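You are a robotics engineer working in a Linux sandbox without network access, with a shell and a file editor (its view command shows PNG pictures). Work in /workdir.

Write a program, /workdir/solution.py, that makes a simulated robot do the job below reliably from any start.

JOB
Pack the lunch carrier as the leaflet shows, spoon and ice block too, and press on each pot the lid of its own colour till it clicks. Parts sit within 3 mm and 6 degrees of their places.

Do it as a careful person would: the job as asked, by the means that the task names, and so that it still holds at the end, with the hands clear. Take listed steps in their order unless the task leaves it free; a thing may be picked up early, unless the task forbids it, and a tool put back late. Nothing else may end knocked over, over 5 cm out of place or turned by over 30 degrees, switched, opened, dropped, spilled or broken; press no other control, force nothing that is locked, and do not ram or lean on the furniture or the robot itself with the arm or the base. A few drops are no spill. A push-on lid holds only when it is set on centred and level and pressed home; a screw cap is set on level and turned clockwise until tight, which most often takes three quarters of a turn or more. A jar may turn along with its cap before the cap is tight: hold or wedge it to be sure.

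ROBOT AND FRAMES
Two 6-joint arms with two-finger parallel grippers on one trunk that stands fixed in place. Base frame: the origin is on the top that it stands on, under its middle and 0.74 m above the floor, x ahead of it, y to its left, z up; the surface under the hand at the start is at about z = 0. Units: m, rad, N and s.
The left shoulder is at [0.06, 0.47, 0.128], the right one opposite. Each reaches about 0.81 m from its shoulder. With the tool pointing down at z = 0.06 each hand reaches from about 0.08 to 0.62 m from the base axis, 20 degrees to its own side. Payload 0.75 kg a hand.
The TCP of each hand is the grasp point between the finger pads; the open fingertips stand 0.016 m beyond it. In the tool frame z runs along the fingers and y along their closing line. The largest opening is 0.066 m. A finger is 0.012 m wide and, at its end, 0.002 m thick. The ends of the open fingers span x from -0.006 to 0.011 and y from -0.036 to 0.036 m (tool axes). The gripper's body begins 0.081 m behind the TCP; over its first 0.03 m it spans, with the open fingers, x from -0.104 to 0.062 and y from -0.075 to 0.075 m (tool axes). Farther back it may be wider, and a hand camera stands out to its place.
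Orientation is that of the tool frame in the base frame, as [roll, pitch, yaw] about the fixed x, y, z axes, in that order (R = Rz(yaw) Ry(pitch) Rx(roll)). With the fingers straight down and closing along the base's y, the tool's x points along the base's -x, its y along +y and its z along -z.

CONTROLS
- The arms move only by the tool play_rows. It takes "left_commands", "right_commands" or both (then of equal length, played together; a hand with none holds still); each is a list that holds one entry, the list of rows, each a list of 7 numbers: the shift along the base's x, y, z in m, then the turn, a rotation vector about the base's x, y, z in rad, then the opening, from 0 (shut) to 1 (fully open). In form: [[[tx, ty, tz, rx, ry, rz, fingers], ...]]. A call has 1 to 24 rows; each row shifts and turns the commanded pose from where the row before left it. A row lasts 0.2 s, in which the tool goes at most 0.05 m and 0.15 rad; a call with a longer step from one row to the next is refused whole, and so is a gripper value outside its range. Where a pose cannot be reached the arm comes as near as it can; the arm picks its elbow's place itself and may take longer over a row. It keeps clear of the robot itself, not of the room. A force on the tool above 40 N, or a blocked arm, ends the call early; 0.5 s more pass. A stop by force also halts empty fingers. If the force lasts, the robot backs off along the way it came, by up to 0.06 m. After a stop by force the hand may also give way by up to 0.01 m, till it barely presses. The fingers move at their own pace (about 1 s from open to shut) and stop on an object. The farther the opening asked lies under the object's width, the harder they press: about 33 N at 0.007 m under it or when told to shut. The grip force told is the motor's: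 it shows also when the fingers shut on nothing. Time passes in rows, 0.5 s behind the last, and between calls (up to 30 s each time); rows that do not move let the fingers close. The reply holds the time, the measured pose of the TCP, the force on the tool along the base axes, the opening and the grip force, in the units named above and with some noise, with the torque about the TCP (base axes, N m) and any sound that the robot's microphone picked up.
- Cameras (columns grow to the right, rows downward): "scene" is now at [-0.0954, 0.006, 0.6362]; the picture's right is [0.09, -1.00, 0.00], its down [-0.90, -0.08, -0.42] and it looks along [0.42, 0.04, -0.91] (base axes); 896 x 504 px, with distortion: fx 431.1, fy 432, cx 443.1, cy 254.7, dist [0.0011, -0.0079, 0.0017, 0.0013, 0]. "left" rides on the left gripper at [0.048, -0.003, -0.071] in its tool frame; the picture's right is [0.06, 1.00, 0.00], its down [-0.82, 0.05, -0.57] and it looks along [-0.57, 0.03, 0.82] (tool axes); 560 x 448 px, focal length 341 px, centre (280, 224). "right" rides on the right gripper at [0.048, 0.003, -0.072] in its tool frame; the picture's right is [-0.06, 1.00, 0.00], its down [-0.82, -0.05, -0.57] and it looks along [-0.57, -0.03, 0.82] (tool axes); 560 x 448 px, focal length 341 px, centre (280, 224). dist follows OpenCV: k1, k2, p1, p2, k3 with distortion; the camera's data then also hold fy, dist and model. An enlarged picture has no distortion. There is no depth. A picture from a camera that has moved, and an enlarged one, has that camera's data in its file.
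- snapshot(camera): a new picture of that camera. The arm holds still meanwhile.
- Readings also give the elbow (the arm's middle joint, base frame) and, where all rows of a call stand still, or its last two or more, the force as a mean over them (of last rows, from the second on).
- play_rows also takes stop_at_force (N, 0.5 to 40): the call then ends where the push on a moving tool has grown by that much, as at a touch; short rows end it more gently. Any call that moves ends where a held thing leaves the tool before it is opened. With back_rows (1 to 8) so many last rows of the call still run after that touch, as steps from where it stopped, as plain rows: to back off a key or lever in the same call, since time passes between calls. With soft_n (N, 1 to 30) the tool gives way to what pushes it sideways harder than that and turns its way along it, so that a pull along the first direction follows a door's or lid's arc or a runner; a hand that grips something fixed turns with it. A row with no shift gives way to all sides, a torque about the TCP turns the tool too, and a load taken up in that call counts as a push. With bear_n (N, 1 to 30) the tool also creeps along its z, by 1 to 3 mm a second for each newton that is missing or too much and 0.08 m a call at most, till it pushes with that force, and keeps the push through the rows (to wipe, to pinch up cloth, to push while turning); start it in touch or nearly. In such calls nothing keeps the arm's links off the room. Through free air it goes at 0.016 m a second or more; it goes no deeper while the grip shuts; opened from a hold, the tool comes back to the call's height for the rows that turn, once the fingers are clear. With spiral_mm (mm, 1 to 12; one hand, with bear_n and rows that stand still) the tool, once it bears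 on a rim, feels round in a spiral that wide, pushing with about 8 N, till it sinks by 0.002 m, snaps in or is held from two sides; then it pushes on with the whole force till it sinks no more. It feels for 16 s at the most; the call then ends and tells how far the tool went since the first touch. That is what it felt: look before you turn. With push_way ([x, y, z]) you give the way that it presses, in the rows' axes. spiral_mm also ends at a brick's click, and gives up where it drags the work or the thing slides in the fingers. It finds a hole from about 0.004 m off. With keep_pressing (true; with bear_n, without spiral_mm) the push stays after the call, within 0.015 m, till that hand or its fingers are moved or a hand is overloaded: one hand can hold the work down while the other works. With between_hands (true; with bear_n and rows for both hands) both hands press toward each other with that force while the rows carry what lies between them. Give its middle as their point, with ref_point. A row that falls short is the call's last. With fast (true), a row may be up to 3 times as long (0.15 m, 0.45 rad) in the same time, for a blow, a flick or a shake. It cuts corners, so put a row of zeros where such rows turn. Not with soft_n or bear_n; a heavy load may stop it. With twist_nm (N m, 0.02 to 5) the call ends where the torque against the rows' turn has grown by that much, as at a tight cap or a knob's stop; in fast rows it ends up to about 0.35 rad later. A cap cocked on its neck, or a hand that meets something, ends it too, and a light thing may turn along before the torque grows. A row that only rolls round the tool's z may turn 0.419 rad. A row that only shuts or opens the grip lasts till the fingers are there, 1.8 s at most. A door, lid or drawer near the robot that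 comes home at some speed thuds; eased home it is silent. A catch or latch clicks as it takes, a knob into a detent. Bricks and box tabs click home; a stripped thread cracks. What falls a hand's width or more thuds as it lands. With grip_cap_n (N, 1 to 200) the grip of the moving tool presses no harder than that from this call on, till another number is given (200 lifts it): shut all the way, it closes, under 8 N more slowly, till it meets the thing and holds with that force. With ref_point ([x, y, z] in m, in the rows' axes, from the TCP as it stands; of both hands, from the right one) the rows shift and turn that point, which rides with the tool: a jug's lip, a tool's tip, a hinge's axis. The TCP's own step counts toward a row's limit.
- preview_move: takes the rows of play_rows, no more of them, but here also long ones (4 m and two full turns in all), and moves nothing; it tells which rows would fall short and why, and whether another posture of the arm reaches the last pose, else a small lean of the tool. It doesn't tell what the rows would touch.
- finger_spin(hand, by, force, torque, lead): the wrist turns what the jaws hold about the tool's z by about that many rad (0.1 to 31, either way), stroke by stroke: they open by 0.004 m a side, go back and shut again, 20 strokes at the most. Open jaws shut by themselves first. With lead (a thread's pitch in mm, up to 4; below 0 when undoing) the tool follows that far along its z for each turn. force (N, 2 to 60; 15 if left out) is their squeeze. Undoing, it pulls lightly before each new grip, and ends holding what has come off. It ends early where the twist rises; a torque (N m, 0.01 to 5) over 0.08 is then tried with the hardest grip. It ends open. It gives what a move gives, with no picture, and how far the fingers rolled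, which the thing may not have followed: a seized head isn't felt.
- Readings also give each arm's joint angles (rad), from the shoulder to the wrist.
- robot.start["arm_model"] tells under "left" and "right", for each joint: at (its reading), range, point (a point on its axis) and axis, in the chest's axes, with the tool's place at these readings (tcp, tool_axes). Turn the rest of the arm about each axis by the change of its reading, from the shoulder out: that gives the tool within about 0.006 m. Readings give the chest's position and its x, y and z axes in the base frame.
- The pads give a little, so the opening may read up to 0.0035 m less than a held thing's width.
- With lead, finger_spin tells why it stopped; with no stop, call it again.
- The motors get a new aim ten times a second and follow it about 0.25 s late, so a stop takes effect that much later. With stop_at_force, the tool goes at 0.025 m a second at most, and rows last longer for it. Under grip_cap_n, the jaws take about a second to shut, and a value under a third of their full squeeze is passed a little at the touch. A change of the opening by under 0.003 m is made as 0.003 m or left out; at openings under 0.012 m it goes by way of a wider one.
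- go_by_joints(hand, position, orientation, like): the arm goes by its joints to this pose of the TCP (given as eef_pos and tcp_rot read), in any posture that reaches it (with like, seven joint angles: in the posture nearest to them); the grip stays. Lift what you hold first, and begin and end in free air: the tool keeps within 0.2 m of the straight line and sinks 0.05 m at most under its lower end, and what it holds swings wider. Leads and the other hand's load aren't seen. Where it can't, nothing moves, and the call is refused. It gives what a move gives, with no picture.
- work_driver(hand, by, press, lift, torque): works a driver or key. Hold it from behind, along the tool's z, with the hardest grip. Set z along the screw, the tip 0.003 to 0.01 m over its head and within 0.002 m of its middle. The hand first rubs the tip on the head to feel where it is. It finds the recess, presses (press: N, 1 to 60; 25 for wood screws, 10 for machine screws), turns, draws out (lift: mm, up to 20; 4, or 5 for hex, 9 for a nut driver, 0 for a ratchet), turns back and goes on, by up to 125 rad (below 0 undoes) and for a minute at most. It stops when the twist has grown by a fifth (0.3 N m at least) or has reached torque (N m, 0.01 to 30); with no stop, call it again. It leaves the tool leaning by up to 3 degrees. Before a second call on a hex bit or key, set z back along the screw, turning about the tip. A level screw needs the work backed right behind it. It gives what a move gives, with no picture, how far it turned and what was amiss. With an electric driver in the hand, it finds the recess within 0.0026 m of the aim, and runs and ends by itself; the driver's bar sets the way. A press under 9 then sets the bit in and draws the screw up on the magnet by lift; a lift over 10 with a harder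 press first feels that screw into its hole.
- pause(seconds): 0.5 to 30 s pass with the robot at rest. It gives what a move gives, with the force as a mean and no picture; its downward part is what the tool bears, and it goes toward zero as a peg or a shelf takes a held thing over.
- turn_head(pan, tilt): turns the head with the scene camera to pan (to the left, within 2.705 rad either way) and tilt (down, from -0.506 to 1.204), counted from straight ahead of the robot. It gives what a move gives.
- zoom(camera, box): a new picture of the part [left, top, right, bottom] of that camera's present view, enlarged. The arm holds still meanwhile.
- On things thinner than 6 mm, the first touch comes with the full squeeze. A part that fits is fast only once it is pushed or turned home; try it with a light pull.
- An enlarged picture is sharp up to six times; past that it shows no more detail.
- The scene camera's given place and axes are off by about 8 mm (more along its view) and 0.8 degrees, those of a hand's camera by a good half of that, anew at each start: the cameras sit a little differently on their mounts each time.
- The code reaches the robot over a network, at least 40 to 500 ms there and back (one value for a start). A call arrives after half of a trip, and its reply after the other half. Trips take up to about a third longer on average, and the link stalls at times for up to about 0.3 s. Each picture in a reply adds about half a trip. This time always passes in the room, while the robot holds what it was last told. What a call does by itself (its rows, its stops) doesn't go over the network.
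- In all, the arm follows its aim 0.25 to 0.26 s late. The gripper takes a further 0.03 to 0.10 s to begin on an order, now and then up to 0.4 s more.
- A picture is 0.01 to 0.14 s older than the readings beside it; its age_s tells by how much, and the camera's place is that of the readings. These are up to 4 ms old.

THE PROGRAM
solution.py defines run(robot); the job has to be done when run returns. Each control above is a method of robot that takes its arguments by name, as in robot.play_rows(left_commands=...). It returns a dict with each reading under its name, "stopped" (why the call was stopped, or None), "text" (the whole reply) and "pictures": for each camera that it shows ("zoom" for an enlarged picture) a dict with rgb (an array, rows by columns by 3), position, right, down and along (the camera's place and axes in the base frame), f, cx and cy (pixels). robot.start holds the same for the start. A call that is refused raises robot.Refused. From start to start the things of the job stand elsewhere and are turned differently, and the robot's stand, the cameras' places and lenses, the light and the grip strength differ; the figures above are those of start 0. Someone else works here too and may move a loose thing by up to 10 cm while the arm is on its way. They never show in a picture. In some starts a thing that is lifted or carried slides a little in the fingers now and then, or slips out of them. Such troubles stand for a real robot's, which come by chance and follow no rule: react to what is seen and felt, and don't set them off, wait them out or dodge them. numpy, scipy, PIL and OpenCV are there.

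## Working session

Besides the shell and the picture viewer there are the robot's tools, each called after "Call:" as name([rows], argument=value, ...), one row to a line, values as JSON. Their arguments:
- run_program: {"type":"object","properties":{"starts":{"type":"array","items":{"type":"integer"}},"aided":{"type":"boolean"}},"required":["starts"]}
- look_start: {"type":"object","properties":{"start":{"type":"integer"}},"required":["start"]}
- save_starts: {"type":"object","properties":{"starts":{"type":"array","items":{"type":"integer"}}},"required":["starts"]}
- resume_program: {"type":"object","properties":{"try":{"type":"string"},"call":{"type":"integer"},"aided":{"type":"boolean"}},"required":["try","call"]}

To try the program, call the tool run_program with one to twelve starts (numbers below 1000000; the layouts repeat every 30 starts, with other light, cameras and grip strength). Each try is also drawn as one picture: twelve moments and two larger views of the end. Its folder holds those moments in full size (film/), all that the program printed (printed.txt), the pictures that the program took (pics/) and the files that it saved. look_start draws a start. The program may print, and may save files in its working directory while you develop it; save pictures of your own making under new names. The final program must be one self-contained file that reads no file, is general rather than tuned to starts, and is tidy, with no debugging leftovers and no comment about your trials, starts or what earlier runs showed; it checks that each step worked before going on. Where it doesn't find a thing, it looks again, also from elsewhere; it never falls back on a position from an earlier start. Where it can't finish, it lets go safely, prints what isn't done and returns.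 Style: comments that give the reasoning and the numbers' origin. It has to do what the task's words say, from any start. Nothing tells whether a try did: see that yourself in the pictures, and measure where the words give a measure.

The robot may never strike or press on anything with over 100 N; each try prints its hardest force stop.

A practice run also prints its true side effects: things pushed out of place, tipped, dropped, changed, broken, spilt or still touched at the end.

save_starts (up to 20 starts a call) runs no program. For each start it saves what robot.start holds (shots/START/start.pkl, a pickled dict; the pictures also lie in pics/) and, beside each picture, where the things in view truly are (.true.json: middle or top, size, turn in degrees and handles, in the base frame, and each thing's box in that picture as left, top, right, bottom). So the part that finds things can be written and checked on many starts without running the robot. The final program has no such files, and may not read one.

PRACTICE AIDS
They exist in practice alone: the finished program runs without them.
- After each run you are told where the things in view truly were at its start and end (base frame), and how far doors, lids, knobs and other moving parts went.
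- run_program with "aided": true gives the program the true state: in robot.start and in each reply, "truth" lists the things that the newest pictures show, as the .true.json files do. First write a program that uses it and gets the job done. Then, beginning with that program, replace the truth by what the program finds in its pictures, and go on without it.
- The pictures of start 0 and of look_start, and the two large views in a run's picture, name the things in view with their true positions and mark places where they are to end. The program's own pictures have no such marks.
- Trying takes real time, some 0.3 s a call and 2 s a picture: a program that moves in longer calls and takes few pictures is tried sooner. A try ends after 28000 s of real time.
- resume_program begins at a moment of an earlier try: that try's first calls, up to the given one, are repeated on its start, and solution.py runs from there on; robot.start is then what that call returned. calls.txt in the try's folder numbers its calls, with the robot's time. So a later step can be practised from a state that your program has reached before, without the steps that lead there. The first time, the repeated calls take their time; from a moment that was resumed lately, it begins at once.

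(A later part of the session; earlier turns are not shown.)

```bash
cd /workdir; cat src/p2_vision.py src/p3_belief.py
```

```text
# ---------------------------------------------------------------- fitting shapes to pictures

class View:
    """A picture without distortion, and what in it is hidden by the robot."""

    def __init__(self, camera, picture, width=None):
        self.camera, self.f = camera, picture['f']
        self.centre = np.array([picture['cx'], picture['cy']]) - 0.5
        rgb = picture['rgb']
        if 'dist' in picture:
            lens = np.array([[self.f, 0, picture['cx']], [0, picture['fy'], picture['cy']], [0, 0, 1]])
            ideal = lens.copy()
            ideal[1, 1] = self.f
            rgb = cv2.undistort(rgb, lens, np.array(picture['dist']), None, ideal)
        self.rgb = cv2.GaussianBlur(rgb.astype(np.float32), (0, 0), 0.7)
        self.size = np.array(rgb.shape[1::-1])
        U, _, V = np.linalg.svd(np.array([picture['right'], picture['down'], picture['along']]).T)
        self.read_pose, self.width = pose(U @ V, picture['position']), width
        # The robot is near black and without colour; shaded purple is as dark, but coloured.
        top = self.rgb.max(axis=2)
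        robot = (top < 50) & (top - self.rgb.min(axis=2) < 14)
        self.hidden = cv2.dilate(cv2.morphologyEx(robot.astype(np.uint8), cv2.MORPH_OPEN, np.ones((5, 5))), np.ones((9, 9)))

    def hide_fingers(self, mount):
        """Lit fingers are not black enough to be told by that. They widen on out of the picture."""
        for finger in finger_shape(self.width).outlines:
            corners = self.pixels(apply(inv(mount), finger.points))
            corners[[0, 3]] += 8 * (corners[[0, 3]] - corners[[1, 2]])
            cv2.fillConvexPoly(self.hidden, np.int32(corners), 1)
            cv2.polylines(self.hidden, [np.int32(corners)], True, 1, 9)

    def without(self, solids):
        """The same view with all lines of sight to these boxes (camera's frame) left out."""
        view = copy(self)
        view.hidden = self.hidden.copy()
        for solid in solids:
            points = apply(solid.pose, list(product((-1, 1), repeat=3)) * (solid.half + 0.0015))
            if points[:, 2].min() > 0.01:
                cv2.fillConvexPoly(view.hidden, cv2.convexHull(np.int32(self.pixels(points))), 1)
        return view

    def pixels(self, points):
        """Pixels of points given in the camera's frame."""
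        return points[..., :2] / np.maximum(points[..., 2:], 1e-3) * self.f + self.centre

    def clear(self, pixels, border=4):
        """Whether these pixels lie in the picture and are not covered by the robot."""
        inside = ((pixels > border) & (pixels < self.size - 1 - border)).all(axis=-1)
        column, row = np.moveaxis(np.clip(pixels, 0, self.size - 1).astype(int), -1, 0)
        return inside & (self.hidden[row, column] == 0)

    def sample(self, pixels, image=None):
        grid = np.float32(pixels).reshape(-1, pixels.shape[-2], 2)
        values = cv2.remap(self.rgb if image is None else image, grid, None, cv2.INTER_LINEAR, borderMode=cv2.BORDER_REPLICATE)
        return values.reshape(pixels.shape[:-1] + values.shape[2:])

    def on_plane(self, camera_pose, pixel, z):
        ray = camera_pose[:3, :3] @ np.r_[(pixel - self.centre) / self.f, 1]
        return camera_pose[:3, 3] + ray * (z - camera_pose[2, 3]) / min(ray[2], -1e-3)


def tint(rgb, colour):
    """Saturation where the hue is that of this colour; damped in the dark, where hue is noise."""
    hsv = cv2.cvtColor(rgb, cv2.COLOR_RGB2HSV)
    hue, width = HUES[colour]
    return hsv[..., 1] * hsv[..., 2] / (hsv[..., 2] + 12) * np.clip(3 - 2 * np.abs(wrap(hsv[..., 0] - hue, 360)) / width, 0, 1)


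def greyness(rgb):
    """Near 0 on the carrier and the leaflet, below -0.25 on the wooden top."""
    return (rgb[..., 2] - rgb[..., 0]) / (rgb[..., 2] + rgb[..., 0] + 10)


def edge_offsets(view, pixels, normals, cue, reach):
    """How far along each outward normal the edge with this cue lies (pixels; nan where none)."""
    steps = np.arange(-reach - 3, reach + 4)
    line = pixels[:, None] + steps[:, None] * normals[:, None]
    aside = normals[:, None, ::-1] * [-1, 1]
    rgb = (view.sample(line - aside) + view.sample(line) + view.sample(line + aside)) / 3
    usable = True
    if cue in HUES:
        # The tint tells which edge is meant, but it saturates early: the full colour locates it.
        level, least, plenty = tint(rgb, cue), 0.1, 0.3
        slope = np.linalg.norm(rgb[:, 3:-1] - rgb[:, 1:-3], axis=2)
        drop = level[:, 1:-5] - level[:, 5:-1]
    else:
        if cue == 'finger':
            level, least, plenty = -rgb.max(axis=2), 12, 40
            usable = level[:, :-6] > -100
        elif cue == 'plate':
            level, least, plenty = greyness(rgb), 0.033, 0.07
        else:
            level, least, plenty = np.log(rgb.mean(axis=2) + 5) * (1 if cue == 'rim' else -1), 0.035, 0.2
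        slope = level[:, 1:-3] - level[:, 3:-1]
        drop = slope[:, 1:-1]
    if cue != 'finger':
        usable = view.clear(line[:, 3:-3], 0)
    peak = (slope[:, 1:-1] >= slope[:, :-2]) & (slope[:, 1:-1] >= slope[:, 2:]) & (drop > least) & usable
    merit = peak * np.minimum(drop, plenty) * np.exp(-(steps[3:-3] / reach) ** 2)
    rows, best = np.arange(len(pixels)), merit.argmax(axis=1)
    before, at, after = slope[rows, best], slope[rows, best + 1], slope[rows, best + 2]
    offsets = best - reach + 0.5 * (before - after) / np.minimum(before - 2 * at + after, -1e-6)
    return np.where(merit[rows, best] > 0, offsets, np.nan)


def silhouette(view, points, spacing):
    """Evenly spaced points (camera frame) on the outline of a convex set, and outward normals."""
    ahead, behind = points[points[:, 2] > 0.02], points[points[:, 2] <= 0.02][:, None]
    cut = behind + (ahead - behind) * (0.02 - behind[..., 2:]) / (ahead - behind)[..., 2:]
    points = np.vstack([ahead, cut.reshape(-1, 3)])
    if len(points) < 3:
        return np.zeros((0, 3)), np.zeros((0, 2))
    hull = points[cv2.convexHull(np.float32(view.pixels(points)), returnPoints=False)[:, 0]]
    following = np.roll(hull, -1, axis=0)
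    sides = view.pixels(following) - view.pixels(hull)
    lengths = np.linalg.norm(sides, axis=1) + 1e-9
    ends = np.cumsum(lengths)
    run = np.arange(spacing / 2, ends[-1], spacing)
    k = np.searchsorted(ends, run)
    left = ends[k] - run
    keep = (lengths[k] < 12) | ((left > 3) & (lengths[k] - left > 3))      # blur rounds sharp corners
    k, t = k[keep], (1 - left / lengths[k])[keep]
    t = t * hull[k, 2] / (t * hull[k, 2] + (1 - t) * following[k, 2])      # evenly spaced in the picture
    return hull[k] + (following - hull)[k] * t[:, None], sides[k, ::-1] * [1, -1] / lengths[k, None]


def blocked(points, solid):
    """Whether a box lies between the camera and these points (all in the camera's frame)."""
    eye, rays = inv(solid.pose)[:3, 3], points @ solid.pose[:3, :3] + 1e-9
    a, b = (-solid.half - 0.001 - eye) / rays, (solid.half + 0.001 - eye) / rays
    enter, leave = np.minimum(a, b).max(axis=1), np.maximum(a, b).min(axis=1)
    return (enter < leave) & (leave > 0) & (enter < 1 - 0.003 / points[:, 2])


# A member is a shape of some colour at a pose within the group that is fitted as one.
Member = namedtuple('Member', 'shape colour pose', defaults=(None, np.eye(4)))
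# pose: group in the camera's frame. share and count: of the outline points that should be seen,
# those found. info and pull: what the edges say about a twist of the pose, as normal equations.
Fit = namedtuple('Fit', 'pose share count info pull')
NO_FIT = Fit(np.eye(4), 0.0, 0, np.zeros((6, 6)), np.zeros(6))


def visible_outline(view, members, M, blockers):
    """Points (group's frame), normals, cues and faintness of all that should be seen of a group at pose M."""
    found, solids = [], []
    for member in members:
        T = M @ member.pose
        back = inv(T)
        for outline in member.shape.outlines:
            points, normals = silhouette(view, apply(T, outline.points), 3 if outline.cue == 'colour' else 5)
            keep = view.clear(view.pixels(points)) | (outline.cue == 'finger')
            if outline.seen:
                keep[keep] = outline.seen(apply(back, points[keep]), back[:3, 3])
            cue = member.colour if outline.cue == 'colour' else outline.cue
            labels = (np.full(keep.sum(), label) for label in (cue, outline.faint, len(solids) + outline.solid))
            found.append((points[keep], normals[keep], *labels))
        solids += placed(T, member.shape.solids)
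    points, normals, cues, faint, owners = (np.concatenate(column) for column in zip(*found))
    keep = np.ones(len(points), bool)
    for k, solid in enumerate(solids + blockers):
        keep &= (owners == k) | ~blocked(points, solid)
    return apply(inv(M), points[keep]), normals[keep], cues[keep], faint[keep]


def edge_jacobian(view, M, points, normals):
    """Pixels that each outline point moves along its normal per unit twist of the pose."""
    seen = apply(M, points)
    way = np.c_[normals, -(normals * seen[:, :2]).sum(axis=1) / seen[:, 2]] * view.f / seen[:, 2:] @ M[:3, :3]
    return np.c_[way, np.cross(points, way)]


def fit(view, members, expected, doubt, blockers=(), start=None):
    """Pose of a group from its edges, given where it is expected and the covariance of that.
    The search along the normals begins as wide as the doubt demands and then narrows."""
    M, stiffness, reach = expected if start is None else start, np.linalg.inv(doubt), None
    for _ in range(12):
        points, normals, cues, faint = visible_outline(view, members, M, list(blockers))
        if len(points) < 8:
            return NO_FIT
        J = edge_jacobian(view, M, points, normals)
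        last = reach == 3
        reach = int(np.clip(2 * np.sqrt(((J @ doubt) * J).sum(axis=1).mean()), 4, 45) if reach is None else max(3, reach * 0.65))
        pixels, offsets = view.pixels(apply(M, points)), np.zeros(len(points))
        for cue in set(cues):
            offsets[cues == cue] = edge_offsets(view, pixels[cues == cue], normals[cues == cue], cue, reach)
        found = np.isfinite(offsets)
        due = (found | ~faint).sum()
        targets = (pixels + offsets[:, None] * normals)[found]
        points, normals, cues = points[found], normals[found], cues[found]
        # An edge is good to about half a pixel plus 0.15 mm of shape error, and as neighbouring
        # points share their errors, many count for no more than about fifty.
        noise = 0.5 + 0.00015 * view.f / apply(M, points)[:, 2]
        for scale in (reach / 2, reach / 4, reach / 6):
            misses = ((targets - view.pixels(apply(M, points))) * normals).sum(axis=1)
            J = edge_jacobian(view, M, points, normals)
            weights = 1 / (np.maximum(noise, scale) ** 2 + misses ** 2) / (1 + due / 50)
            info, pull = J.T * weights @ J, J.T * weights @ misses
            step = np.linalg.solve(info + stiffness, pull - stiffness @ untwist(inv(expected) @ M))
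            M = M @ twist(step)
        if last:
            break
    # A coloured part's shaded side fades into its shadow; but little else could pass for its edge.
    count = int((np.abs(misses - J @ step) < np.where(np.isin(cues, list(HUES)), 2.0, 1.2) * noise).sum())
    return Fit(M, count / max(due, 1), count, info, pull - info @ step)


def best_fit(view, members, expected, doubt, blockers=(), tries=1, enough=0.8):
    """As fit, but if little is found, begun anew from poses scattered as the doubt allows."""
    scatter = np.random.default_rng(0).multivariate_normal(np.zeros(6), doubt, tries)
    best = fit(view, members, expected, doubt, blockers)
    for shift in scatter[1:]:
        if best.share >= enough:
            break
        other = fit(view, members, expected, doubt, blockers, expected @ twist(shift))
        best = max(best, other, key=lambda f: f.count * f.share)
    return best


# ---------------------------------------------------------------- what is known of the robot's errors

class Calibration:
    """Kalman filter over the errors of both arms and all cameras, and the carrier's pose.

    An arm's error is six joint offsets and a shift of its foot; they explain what its camera sees
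    to about 0.3 mm. The rest is a small twist of the tool that fades as the arm moves on.
    """
    SIZE = 21
    JOINTS, FOOT, MOUNT, LOCAL = slice(0, 6), slice(6, 9), slice(9, 15), slice(15, 21)
    SCENE, CARRIER = slice(42, 48), slice(48, 51)
    LOCAL_DOUBT = spread(0.0007, 0.004)

    def __init__(self):
        arm = np.r_[[0.03] * 6, [0.003] * 3, [0.004] * 3, [0.008] * 3, np.sqrt(np.diag(self.LOCAL_DOUBT))]
        self.x = np.zeros(51)
        self.P = np.diag(np.r_[arm, arm, [0.006, 0.006, 0.01], [0.012] * 3, [0.02] * 3] ** 2)

    def indices(self, hand):
        return np.arange(self.SIZE) + (0 if hand == 'left' else self.SIZE)

    def true_tool(self, hand, q, x=None):
        """Where the tool truly is when its joints read q."""
        errors = (self.x if x is None else x)[self.indices(hand)]
        return pose(p=errors[self.FOOT]) @ forward(hand, q + errors[self.JOINTS]) @ twist(errors[self.LOCAL])

    def joints_for(self, hand, T):
        """What the joints must read for the tool truly to be at T."""
        errors = self.x[self.indices(hand)]
        return inverse(hand, pose(p=-errors[self.FOOT]) @ T @ inv(twist(errors[self.LOCAL]))) - errors[self.JOINTS]

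    def mount(self, hand, x=None):
        return HAND_CAMERA[hand] @ twist((self.x if x is None else x)[self.indices(hand)][self.MOUNT])

    def camera(self, view, x=None):
        if view.camera == 'scene':
            return view.read_pose @ twist((self.x if x is None else x)[self.SCENE])
        q = inverse(view.camera, view.read_pose @ inv(HAND_CAMERA[view.camera]))
        return self.true_tool(view.camera, q, x) @ self.mount(view.camera, x)

    def carrier(self, x=None):
        return flat(*(self.x if x is None else x)[self.CARRIER])

    def reset_carrier(self, T, doubt):
        self.x[self.CARRIER] = T[0, 3], T[1, 3], yaw_of(T)
        self.P[self.CARRIER, :] = self.P[:, self.CARRIER] = 0
        self.loosen_carrier(doubt)

    def loosen_carrier(self, doubt):
        self.P[self.CARRIER, self.CARRIER] += np.diag([doubt, doubt, doubt / 0.15]) ** 2

    def moved(self, hand, before, after):
        """The local error fades over some 0.15 m or 1 rad."""
        change = untwist(inv(before) @ after)
        kept = np.exp(-np.linalg.norm(change[:3]) / 0.15 - np.linalg.norm(change[3:]) - 0.02)
        local = self.indices(hand)[self.LOCAL]
        self.x[local] *= kept
        self.P[local, :] *= kept
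        self.P[:, local] *= kept
        self.P[np.ix_(local, local)] += (1 - kept ** 2) * self.LOCAL_DOUBT

    def jacobian(self, relation, x):
        back = inv(relation(x))
        return np.array([untwist(back @ relation(x + 1e-6 * unit)) for unit in np.eye(len(x))]).T / 1e-6

    def expect(self, relation):
        """Pose and covariance of relation(x): some group's pose in some camera's frame."""
        J = self.jacobian(relation, self.x)
        return relation(self.x), J @ self.P @ J.T + spread(0.0003, 0.002)

    def learn(self, relation, found, free=0.0):
        """Iterated update from a fit. `free` is the covariance of the group's own pose, where that
        is not part of the state. No fit is trusted beyond 0.2 mm and 2 mrad."""
        soften = np.linalg.inv(np.eye(6) + found.info @ (spread(0.0002, 0.002) + free))
        info, pull, x = soften @ found.info, soften @ found.pull, self.x
        for _ in range(3):
            J = self.jacobian(relation, x)
            gain = self.P @ J.T @ np.linalg.inv(np.eye(6) + info @ J @ self.P @ J.T)
            x = self.x + gain @ (pull - info @ (untwist(inv(found.pose) @ relation(x)) + J @ (self.x - x)))
        P = self.P - gain @ info @ J @ self.P
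        self.x, self.P = x, (P + P.T) / 2
```

```bash
cd /workdir; cat src/p4_find.py src/p5_plan.py
```

```text
# ---------------------------------------------------------------- finding things without a guess

def on_table(x, y):
    """Whether a place is on the top and within either arm's reach."""
    return -0.09 < x < 0.72 and abs(y) < 0.66


def blobs(view, colour):
    """Convex hulls of the patches of this colour."""
    level, least = tint(view.rgb, colour), 0.25
    if colour in ('red', 'orange', 'yellow'):
        # The wood is orange too, only paler; how pale depends on the light and the camera.
        wood = tint(view.rgb[::4, ::4].copy(), 'orange')
        wood = np.percentile(wood[wood > 0.3], 40) if (wood > 0.3).mean() > 0.1 else 0.52
        least = {'red': 0.5, 'orange': wood + 0.4 * (0.9 - wood), 'yellow': wood + 0.1}[colour]
    _, labels, stats, _ = cv2.connectedComponentsWithStats(cv2.morphologyEx(np.uint8(level > least), cv2.MORPH_OPEN, np.ones((3, 3))))
    hulls = []
    for label in np.flatnonzero(stats[:, cv2.CC_STAT_AREA] > 50)[1:]:
        mask = labels == label
        if colour in POT_COLOURS:
            # A pot's clear wall is tinted too: keep what is about as strong as the core, or overexposed.
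            mask &= (level > np.percentile(level[mask], 75) - 0.08) | (view.rgb[..., 0] > 248)
        mask = cv2.morphologyEx(np.uint8(mask), cv2.MORPH_OPEN, np.ones((3, 3)))
        # These thresholds lie about a pixel inside the blurred edge.
        contours = cv2.findContours(cv2.dilate(mask, np.ones((3, 3))), cv2.RETR_EXTERNAL, cv2.CHAIN_APPROX_SIMPLE)[0]
        hulls += [np.float32(cv2.convexHull(c)[:, 0]) for c in contours if cv2.contourArea(c) > 60]
    return hulls


def middle_of(polygon):
    moments = cv2.moments(polygon)
    return np.array([moments['m10'], moments['m01']]) / max(moments['m00'], 1e-9)


def patch(view, M, kind):
    """The coloured patch of a part at pose M (camera frame); a pot's is the food seen through its mouth."""
    hulls = [cv2.convexHull(np.float32(view.pixels(apply(M, outline.points)))) for outline in SHAPES[kind].outlines[:2]]
    area, common = cv2.intersectConvexConvex(hulls[0], hulls[-1]) if kind == 'pot' else (0, None)
    return common if area > 10 else hulls[0]


def overlap(a, b):
    """Intersection over union of two convex polygons."""
    common = cv2.intersectConvexConvex(a, b)[0]
    return common / (cv2.contourArea(a) + cv2.contourArea(b) - common)


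def guess_pose(view, camera, kind, blob, floor=0.0):
    """How well, at best, an upright part of this kind covers a blob, and its pose then."""
    height = floor + 1.5 * SHAPES[kind].solids[0].half[2]
    spot = view.on_plane(camera, middle_of(blob), height)
    best = 0.0, None
    if not on_table(*spot[:2]):
        return best
    for yaw in np.radians(np.arange(0, 90 if SYMMETRY[kind] == 4 else 180, 5)):
        T = flat(spot[0], spot[1], yaw, floor)
        T = pose(p=spot - view.on_plane(camera, middle_of(patch(view, inv(camera) @ T, kind)), height)) @ T
        score = overlap(patch(view, inv(camera) @ T, kind), blob)
        if score > best[0]:
            best = score, T
    return best


def bowl_shows(view, M):
    """How much greyer it is where a spoon at pose M has its bowl than beyond its other end."""
    pixels = view.pixels(apply(M, [[[side * x, 0, 0.007] for x in np.linspace(0.052, 0.092, 9)] for side in (-1, 1)]))
    grey = np.where(view.clear(pixels), greyness(view.sample(pixels)), np.nan)
    return np.nanmean(grey[0]) - np.nanmean(grey[1]) if np.isfinite(grey).any(axis=1).all() else 0.0


def top_mark(view, camera, kind, T):
    """Whether what tells a part's top from its bottom shows where pose T has it: 1 if so, -1 if it
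    is missing there, 0 if it is out of sight."""
    M = inv(camera) @ T
    eye = inv(M)[:3, 3]

    def colours_on(rows, normal):
        """Mean colour of each row of points on a face; None if that face is turned away or covered."""
        pixels = view.pixels(apply(M, rows))
        clear = view.clear(pixels).all(axis=0)
        if clear.mean() > 0.3 and (eye - rows[0][0]) @ normal > 0.15 * np.linalg.norm(eye):
            return view.sample(pixels)[:, clear].mean(axis=1)
        return None

    def circles(radii, centre):
        return [[r * rz(a)[0] + centre for a in np.linspace(0, 6.1, 36)] for r in radii]
    evidence = []
    if kind == 'spoon':
        evidence.append(bowl_shows(view, M))
    elif kind == 'ice block':
        # Its cap is white.
        colours = colours_on(circles([0.002], (0, 0, 0.0635)), (0, 0, 1))
        evidence += [] if colours is None else [0.2 - abs(greyness(colours[0]))]
    elif kind == 'lid':
        # A round groove of 15 mm radius is 5 to 20 % darker than the top on both sides of it. On a
        # lid that stands on edge it can be lost in the shade.
        evidence += [] if upright(T) else [0]
        for x, y in product((-0.001, 0, 0.001), repeat=2):
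            colours = colours_on(circles([0.0128, 0.0172, 0.015], (x, y, 0.0134)), (0, 0, 1))
            evidence += [] if colours is None else [np.log(colours[:2].sum(axis=1).min() / colours[2].sum()) - 0.02]
        dev('tell', max(evidence, default=0) + 0.02)  #DEV
    elif not upright(T) and eye[2] < 0.044 + 0.1 * np.linalg.norm(eye):
        # Seen from the side or below, the food is nearer to the band's colour than the empty top is.
        for R in (rz(side * np.pi / 2) for side in range(4)):
            wall = np.array([[[0.024, y, z] for y in np.linspace(-0.014, 0.014, 9)] for z in (0.0242, 0.007, 0.0414)])
            colours = colours_on(wall @ R.T, R[:, 0])
            if colours is not None:
                band, low, high = colours / colours.sum(axis=1, keepdims=True)
                evidence.append(np.linalg.norm(high - band) - np.linalg.norm(low - band) - 0.02)
        dev('tell', max(evidence, default=0) + 0.02)  #DEV
    return np.sign(max(evidence, default=0))


def slide_onto(view, camera, members, T, level):
    """Shifts a level pose by up to 20 mm, so that the tint (level) drops most across its outline;
    gives that drop and the pose."""
    M = inv(camera) @ T
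    points, normals = visible_outline(view, members, M, [])[:2]
    if len(points) < 8:
        return 0.0, T
    step = 0.002 * view.f / M[2, 3]
    shifts = np.array(list(product(range(-10, 11), repeat=2))) * step
    pixels = view.pixels(apply(M, points)) + shifts[:, None]
    drops = (view.sample(pixels - step * normals, level) - view.sample(pixels + step * normals, level)).sum(axis=1)
    spot = view.on_plane(camera, view.pixels(M[:3, 3]) + shifts[drops.argmax()], T[2, 3])
    return drops.max(), pose(T[:3, :3], spot)


def merit_of(view, camera, kind, T, found):
    """For comparing fits of a part; 0 if this one, at pose T, is too poor. Upright is the likeliest."""
    if found.share < 0.55 or found.count < (50 if upright(T) else 65):
        return 0.0
    return found.count * found.share * 1.5 ** top_mark(view, camera, kind, T) * (1.15 if upright(T) else 1)


def locate(view, camera, kind, colour, rests, pixel, floor, doubt, blockers):
    """Merit and pose of a part that shows at this pixel, in any of these rests on about this floor."""
    best, level = (0.0, None), tint(view.rgb, colour)
    for face in rests:
        frame, half = resting(kind, pose(FACES[face].T))
        members, spot = [Member(SHAPES[kind], colour, inv(frame))], view.on_plane(camera, pixel, floor + half[2])
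        yaws = np.radians(np.arange(0, 90 if SYMMETRY[kind] == 4 and face != 3 else 360, 10))
        guesses = [slide_onto(view, camera, members, flat(*spot[:2], yaw, floor), level) for yaw in yaws]
        for _, guess in sorted(guesses, key=lambda guess: -guess[0])[:2 + len(yaws) // 6]:
            found = fit(view, members, inv(camera) @ guess, doubt, blockers)
            T = camera @ found.pose @ inv(frame)
            dev('hyp', face, 0, found, merit_of(view, camera, kind, T, found))  #DEV
            best = max(best, (merit_of(view, camera, kind, T, found), T), key=lambda option: option[0])
    return best


def rectangle_search(view, camera, frames, half, rim):
    """Best level shift of any of these frames that puts a pale rectangle amid wood; rim tells how
    far to look beyond its left and right, lower and upper side."""
    pale = np.float32((greyness(view.rgb) > -0.16) & (view.rgb.min(axis=2) > 70))
    wood = np.float32((greyness(view.rgb) < -0.2) & (view.hidden == 0))
    inside = np.array([[x, y, 0] for x in np.linspace(-0.94, 0.94, 9) * half[0] for y in np.linspace(-0.92, 0.92, 7) * half[1]])
    outside = np.array([[side * (half[0] + rim[0]), y, 0] for side in (-1, 1) for y in np.linspace(-0.9, 0.9, 7) * half[1]] +
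                       [[x, side * (half[1] + gap), 0] for side, gap in ((-1, rim[1]), (1, rim[2])) if gap
                        for x in np.linspace(-0.9, 0.9, 9) * half[0]])
    shifts = np.array([[x, y, 0] for x in np.arange(0.08, 0.66, 0.01) for y in np.arange(-0.34, 0.345, 0.01)])

    def scores(frame):
        return sum(view.sample(view.pixels(apply(inv(camera), shifts[:, None] + apply(frame, points))), image).mean(axis=1)
                   for points, image in ((inside, pale), (outside, wood)))
    table = np.array([scores(frame) for frame in frames])
    k, shift = np.unravel_index(table.argmax(), table.shape)
    return k, shifts[shift]


# ---------------------------------------------------------------- choosing grasps and ways

CARRY_HEIGHT = 0.09     # underside of what is carried: well over the ice block in its well, at 0.075
RELEASE_GAP = 0.014     # how much wider than a part the fingers open
# How high the fingertips take an upright part: clear of the top and of a well's rim.
GRIP_HEIGHT = {'pot': 0.022, 'lid': 0.004, 'ice block': 0.038, 'spoon': 0.003}
# Tilting the tool about its closing line keeps the part level and gains up to 0.1 m of reach.
TILTS = np.radians([0, 8, -8, 15, -15, 22, -22, 29, 38])

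Grasp = namedtuple('Grasp', 'hand tool width')      # tool: the tool's pose in the part's frame
Move = namedtuple('Move', 'cost grasp target')      # target: where the part is to go
NO_MOVE = Move(np.inf, None, None)


def opening_for(width):
    return min(FULL_OPENING, width + RELEASE_GAP)


def grasp_of(kind, T, hand, quarter, tilt, slide=0.0):
    """A grasp from above on a part that lies as at T; None if the pads would not meet two of its sides."""
    frame, half = resting(kind, T)
    height = (GRIP_HEIGHT[kind] if upright(T) else max(0.003, half[2] - 0.004)) + 0.004 * abs(tilt)
    tool = frame @ tool_pose((slide, 0, height), quarter * np.pi / 2, tilt) @ pose(p=-FINGERTIP)
    width = 2 * half[1 - quarter % 2]
    return Grasp(hand, tool, width) if width < 0.06 and abs(tool[2, 1]) < 0.5 else None


def backed_off(tool, kind, T, gap, aside=0.0):
    """From a grasp on a part at T, back along the fingers till their tips are `gap` over its top."""
    back = (heights(kind, T).max() + gap - apply(tool, FINGERTIP)[2]) / max(-tool[2, 2], 0.7)
    return tool @ pose(p=(aside, 0, -back))


def look_pose(tool, kind, T):
    """Where the camera has a part in the middle of its free view, and some of its surroundings."""
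    return backed_off(tool, kind, T, 0.045, 0.015)


def finger_points(opening):
    """Corners of the fingers' cross-sections (z, x from, x to, thickness), tool frame."""
    sections = ((0.0165, -0.003, 0.009, 0.002), (0.006, -0.006, 0.011, 0.006), (-0.004, -0.01, 0.013, 0.011),
                (-0.014, -0.013, 0.015, 0.016), (-0.026, -0.018, 0.017, 0.021), (-0.04, -0.023, 0.02, 0.028),
                (-0.06, -0.026, 0.026, 0.038))
    return np.array([[x, side * (opening / 2 + y), z] for z, x0, x1, thick in sections
                     for x in (x0, x1) for y in (0, thick) for side in (-1, 1)])


# Within the bounds that the task gives, the gripper's body is a cross: the fingers' rail, a bracket
# on one side of it and the camera on the other. The wrist follows.
BODY_POINTS = np.array([*product((-0.036, 0, 0.036), np.linspace(-0.078, 0.078, 7), (-0.075, -0.12)),
                        *product((-0.106, -0.07), (-0.03, 0, 0.03), (-0.081, -0.135)),
                        *product((0.04, 0.066), (-0.016, 0.016), (-0.063, -0.095)),
                        *product((-0.04, 0.04), (-0.04, 0.04), (-0.165,))])
# The robot's own feet, as wide as it keeps clear of them, and the mast of its head, which leans
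# back. Round things: x, y, radius, top.
ROBOT_ROUND = [(0, 0, 0.055, 0.05)] + [(0.06, y, r, z) for y in (-0.47, 0.47) for r, z in ((0.118, 0.066), (0.06, 0.17))]
ROBOT_SOLIDS = placed(pose(ry(-0.3)), [box(0.033, 0.033, 0, 0.6)]) + [box(0.08, 0.05, 0, 0.08, -0.06, y) for y in (-0.47, 0.47)]


class Obstacles:
    """The robot's own parts and some boxes, for asking how far points are from them; and the tool
    poses to shun, because something has gone wrong there."""

    def __init__(self, solids, shunned):
        solids, self.shunned = ROBOT_SOLIDS + solids, shunned
        self.R = np.array([b.pose[:3, :3] for b in solids])
        self.middles, self.halves = np.array([b.pose[:3, 3] for b in solids]), np.array([b.half for b in solids])
        self.round = np.array(ROBOT_ROUND)

    def distance(self, points):
        beyond = np.abs((points - self.middles[:, None]) @ self.R) - self.halves[:, None]
        boxes = np.linalg.norm(np.maximum(beyond, 0), axis=2) + np.minimum(beyond.max(axis=2), 0)
        radial = np.linalg.norm(points[:, :2] - self.round[:, None, :2], axis=2) - self.round[:, 2:3]
        return min(boxes.min(), np.maximum(radial, points[:, 2] - self.round[:, 3:]).min())


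def shortfall(value, fine, least):
    """A cost: 0 down to a fine value, 1 at the least that will do, and steep from there on."""
    x = max(0.0, (fine - value) / (fine - least))
    return x * x + 20 * max(0.0, x - 1)


def strain(q):
    """Cost of a posture. Near full stretch the arm does not settle; near a straight wrist the
    forearm would have to whirl."""
    margins = np.minimum(q - JOINT_LOW, JOINT_HIGH - q)
    if margins.min() < 0.04 or margins[2] < 0.15 or abs(q[3]) > 1.4:
        return np.inf
    return (shortfall(margins[2], 0.65, 0.25) + shortfall(q[4], 0.6, 0.3) +
            shortfall(margins[[1, 4, 5]].min(), 0.25, 0.08))


def crowding(hand, q, tool, opening, obstacles):
    """Cost of the room that is left round the fingers, the gripper's body and the forearm."""
    elbow, wrist, _ = links(hand, q)
    body = apply(tool, BODY_POINTS)
    arm = np.linspace(wrist, elbow, 6)[:-1]
    return (shortfall(obstacles.distance(apply(tool, finger_points(opening))), 0.012, 0.002) +
            shortfall(min(obstacles.distance(body), body[:, 2].min()), 0.025, 0.008) +
            shortfall(obstacles.distance(arm), 0.07, 0.045))


def holding_cost(calibration, kind, T, grasp, obstacles):
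    """Cost of taking or leaving a part at pose T with this grasp."""
    tool = T @ grasp.tool
    poses = [tool, look_pose(tool, kind, T), raised(tool, max(0.02, CARRY_HEIGHT - heights(kind, T).min()))]
    joints = [calibration.joints_for(grasp.hand, p) for p in poses]
    cost = max(strain(q) for q in joints) + 0.04 * abs(joints[0][5])
    if np.isfinite(cost):
        cost += max(crowding(grasp.hand, q, p, opening_for(grasp.width), obstacles) for q, p in zip(joints, poses))
        cost += 1.5 * sum(np.linalg.norm(untwist(inv(failed) @ tool) / np.repeat([0.03, 0.35], 3)) < 1 for failed in obstacles.shunned)
    return cost


def hands_near(T):
    return [hand for hand in SIDE if np.linalg.norm(T[:3, 3] - shoulder(hand)) < 0.75]


def grasp_options(calibration, kind, T, obstacles):
    """The cheapest grasp on a part at pose T, with its cost, in each class of grasps. Those of one
    class differ only by the part's symmetry. The spoon can also be taken off its handle's middle."""
    options, classes = {}, 4 // SYMMETRY[kind] if upright(T) else 4
    for hand, quarter, tilt, slide in product(hands_near(T), range(4), TILTS, (0, -0.014, 0.014) if kind == 'spoon' else (0,)):
        grasp, key = grasp_of(kind, T, hand, quarter, tilt, slide), (hand, quarter % classes, tilt, slide)
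        if grasp:
            cost = holding_cost(calibration, kind, T, grasp, obstacles) + (tilt / 0.5) ** 2 + 10 * abs(slide)
            if cost < options.get(key, (np.inf,))[0]:
                options[key] = cost, grasp
    return options


def best_move(at_source, at_target, target):
    """The cheapest grasp that serves at both ends."""
    moves = [Move(cost + at_target[key][0], grasp, target @ at_target[key][1].tool @ inv(grasp.tool))
             for key, (cost, grasp) in at_source.items() if key in at_target]
    return min(moves, key=lambda move: move.cost, default=NO_MOVE)


def free_spots(kind, T, obstacles, hands, most):
    """Poses on the bare top, with 25 mm of room round it, for a part that lies as at T; first those
    that these hands reach best, at 0.4 m from their shoulders."""
    def stretch(place):
        return max(abs(np.linalg.norm(shoulder(hand)[:2] - place) - 0.4) for hand in hands) + 0.2 * abs(place[0] - 0.25)
    spots, lying = [], inv(resting(kind, T)[0])
    for x, y in sorted(product(np.arange(0.0, 0.52, 0.03), np.arange(-0.54, 0.55, 0.03)), key=stretch):
        for yaw in np.arange(0, 2 * np.pi / (SYMMETRY[kind] if upright(T) else 1) - 0.01, np.pi / 6):
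            if obstacles.distance(apply(flat(x, y, yaw) @ lying, CORNERS[kind])) > 0.025:
                spots.append(flat(x, y, yaw) @ lying)
        if len(spots) >= most:
            break
    return spots


def righting_grasps(calibration, kind, T, obstacles):
    """Ways to give a tumbled part a quarter turn toward upright: taken with the tool tilted one way,
    it is put down with the tool tilted the other. In each move the target is only the new attitude."""
    moves = []
    for hand, quarter, way, tilt in product(hands_near(T), range(4), (-1, 1), np.radians([31, 38, 45, 52])):
        grasp = grasp_of(kind, T, hand, quarter, way * tilt)
        if grasp:
            turned = tool_pose((0, 0, 0), 0, way * (tilt - np.pi / 2)) @ inv(grasp.tool)
            if lean_of(turned) < lean_of(T) - 1:
                moves.append(Move(holding_cost(calibration, kind, T, grasp, obstacles) + 8 * (tilt - np.pi / 4) ** 2, grasp, turned))
    return sorted(moves, key=lambda move: move.cost)


def put_aside(calibration, kind, grasp, attitude, obstacles):
    """The best move to some free spot for a part that is held so and is to come down in this attitude."""
    middle = apply(attitude, SHAPES[kind].solids[0].pose[:3, 3])
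    landed = pose(p=-np.r_[middle[:2], heights(kind, attitude).min()]) @ attitude
    places = {tuple(spot[:2, 3]) for spot in free_spots(kind, np.eye(4), obstacles, [grasp.hand], 120)}
    targets = [flat(x, y, yaw) @ landed for x, y in places for yaw in np.arange(0, 2 * np.pi, np.pi / 6)]
    moves = [Move(holding_cost(calibration, kind, T, grasp, obstacles) +
                  shortfall(obstacles.distance(apply(T, CORNERS[kind])), 0.06, 0.02), grasp, T) for T in targets]
    return min(moves, key=lambda move: move.cost, default=NO_MOVE)


def plan_move(calibration, kind, source, target, obstacles):
    """The next move for a part: to its target or, if it lies tumbled, to right it. If no one grasp
    serves well for that, to a spot on the top where it can be taken anew, mostly by the other hand."""
    at_source = grasp_options(calibration, kind, source, obstacles)
    at_target = grasp_options(calibration, kind, target, obstacles) if upright(source) else at_source
    if upright(source):
        best = best_move(at_source, at_target, target)
    else:
        best = NO_MOVE
        for move in righting_grasps(calibration, kind, source, obstacles)[:4]:
            if move.cost < best.cost:
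                aside = put_aside(calibration, kind, move.grasp, move.target, obstacles)
                best = min(best, aside._replace(cost=aside.cost + move.cost), key=lambda move: move.cost)
    total, detour = best.cost, 2.0      # what a second pick and place is worth in cost
    if total > detour and at_source and at_target:
        hands = [min(options.values(), key=lambda option: option[0])[1].hand for options in (at_source, at_target)]
        for spot in free_spots(kind, source, obstacles, hands, 90):
            at_spot = grasp_options(calibration, kind, spot, obstacles)
            first = best_move(at_source, at_spot, spot)
            if first.cost + detour < total:
                onward = ([best_move(at_spot, at_target, target)] if upright(source) else
                          righting_grasps(calibration, kind, spot, obstacles)) + [NO_MOVE]
                if first.cost + onward[0].cost + detour < total:
                    total, best = first.cost + onward[0].cost + detour, first
    if total > 14:
        raise Trouble(f'no arm has room to move the {kind}')
    return best


def straight(a, b, step=0.03):
    """Poses on the straight way from a to b, without a."""
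    turn = rotvec(b[:3, :3] @ a[:3, :3].T)
    count = 1 + int(max(np.linalg.norm(b[:3, 3] - a[:3, 3]) / step, np.linalg.norm(turn) / 0.12))
    return [pose(cv2.Rodrigues(turn * t)[0] @ a[:3, :3], a[:3, 3] + (b[:3, 3] - a[:3, 3]) * t)
            for t in np.linspace(0, 1, count + 1)[1:]]


def sweep(calibration, hand, a, b, obstacles, opening, load=None):
    """Poses on a way from a to b that swings round the shoulder and turns the tool the way its spin
    joint allows. If need be the way bulges inward or upward. load: points of what is held, tool frame."""
    ends = []
    for T in (a, b):
        x, y, z = T[:3, 3] - shoulder(hand)
        bearing, heading = np.arctan2(y, x), heading_of(T)
        spin = calibration.joints_for(hand, T)[5]
        rest = rotvec(rz(-heading) @ T[:3, :3] @ TOOL_DOWN)
        ends.append(np.r_[bearing, np.hypot(x, y), z, wrap(heading - bearing + spin) - spin, rest])
    change = ends[1] - ends[0]
    count = 2 + int(max(np.linalg.norm([change[0] * 0.55, change[1], change[2]]) / 0.035, abs(change[0] + change[3]) / 0.13))
    best = np.inf, None
    for inward, upward in product((0, 0.04, 0.1, 0.18), (0, 0.06)):
        way, cost = [], inward + 3 * upward
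        for t in np.linspace(0, 1, count + 1)[1:]:
            bearing, radius, z, heading, *rest = ends[0] + change * t
            bulge = min(1.0, 1.5 * np.sin(np.pi * t))
            radius, z = radius - min(inward * bulge, max(0, radius - 0.25)), z + upward * bulge
            way.append(pose(rz(bearing + heading) @ cv2.Rodrigues(np.array(rest))[0] @ TOOL_DOWN,
                            shoulder(hand) + (radius * np.cos(bearing), radius * np.sin(bearing), z)))
        for T in way[:-1]:
            q = calibration.joints_for(hand, T)
            cost += (0.3 * min(strain(q), 300) + crowding(hand, q, T, opening, obstacles)) / 3
            if load is not None:
                cost += shortfall(obstacles.distance(apply(T, load)), 0.025, 0.014) / 3
        if cost < best[0]:
            best = cost, way
        if best[0] < 0.05 + inward:
            break
    return best[1]
```

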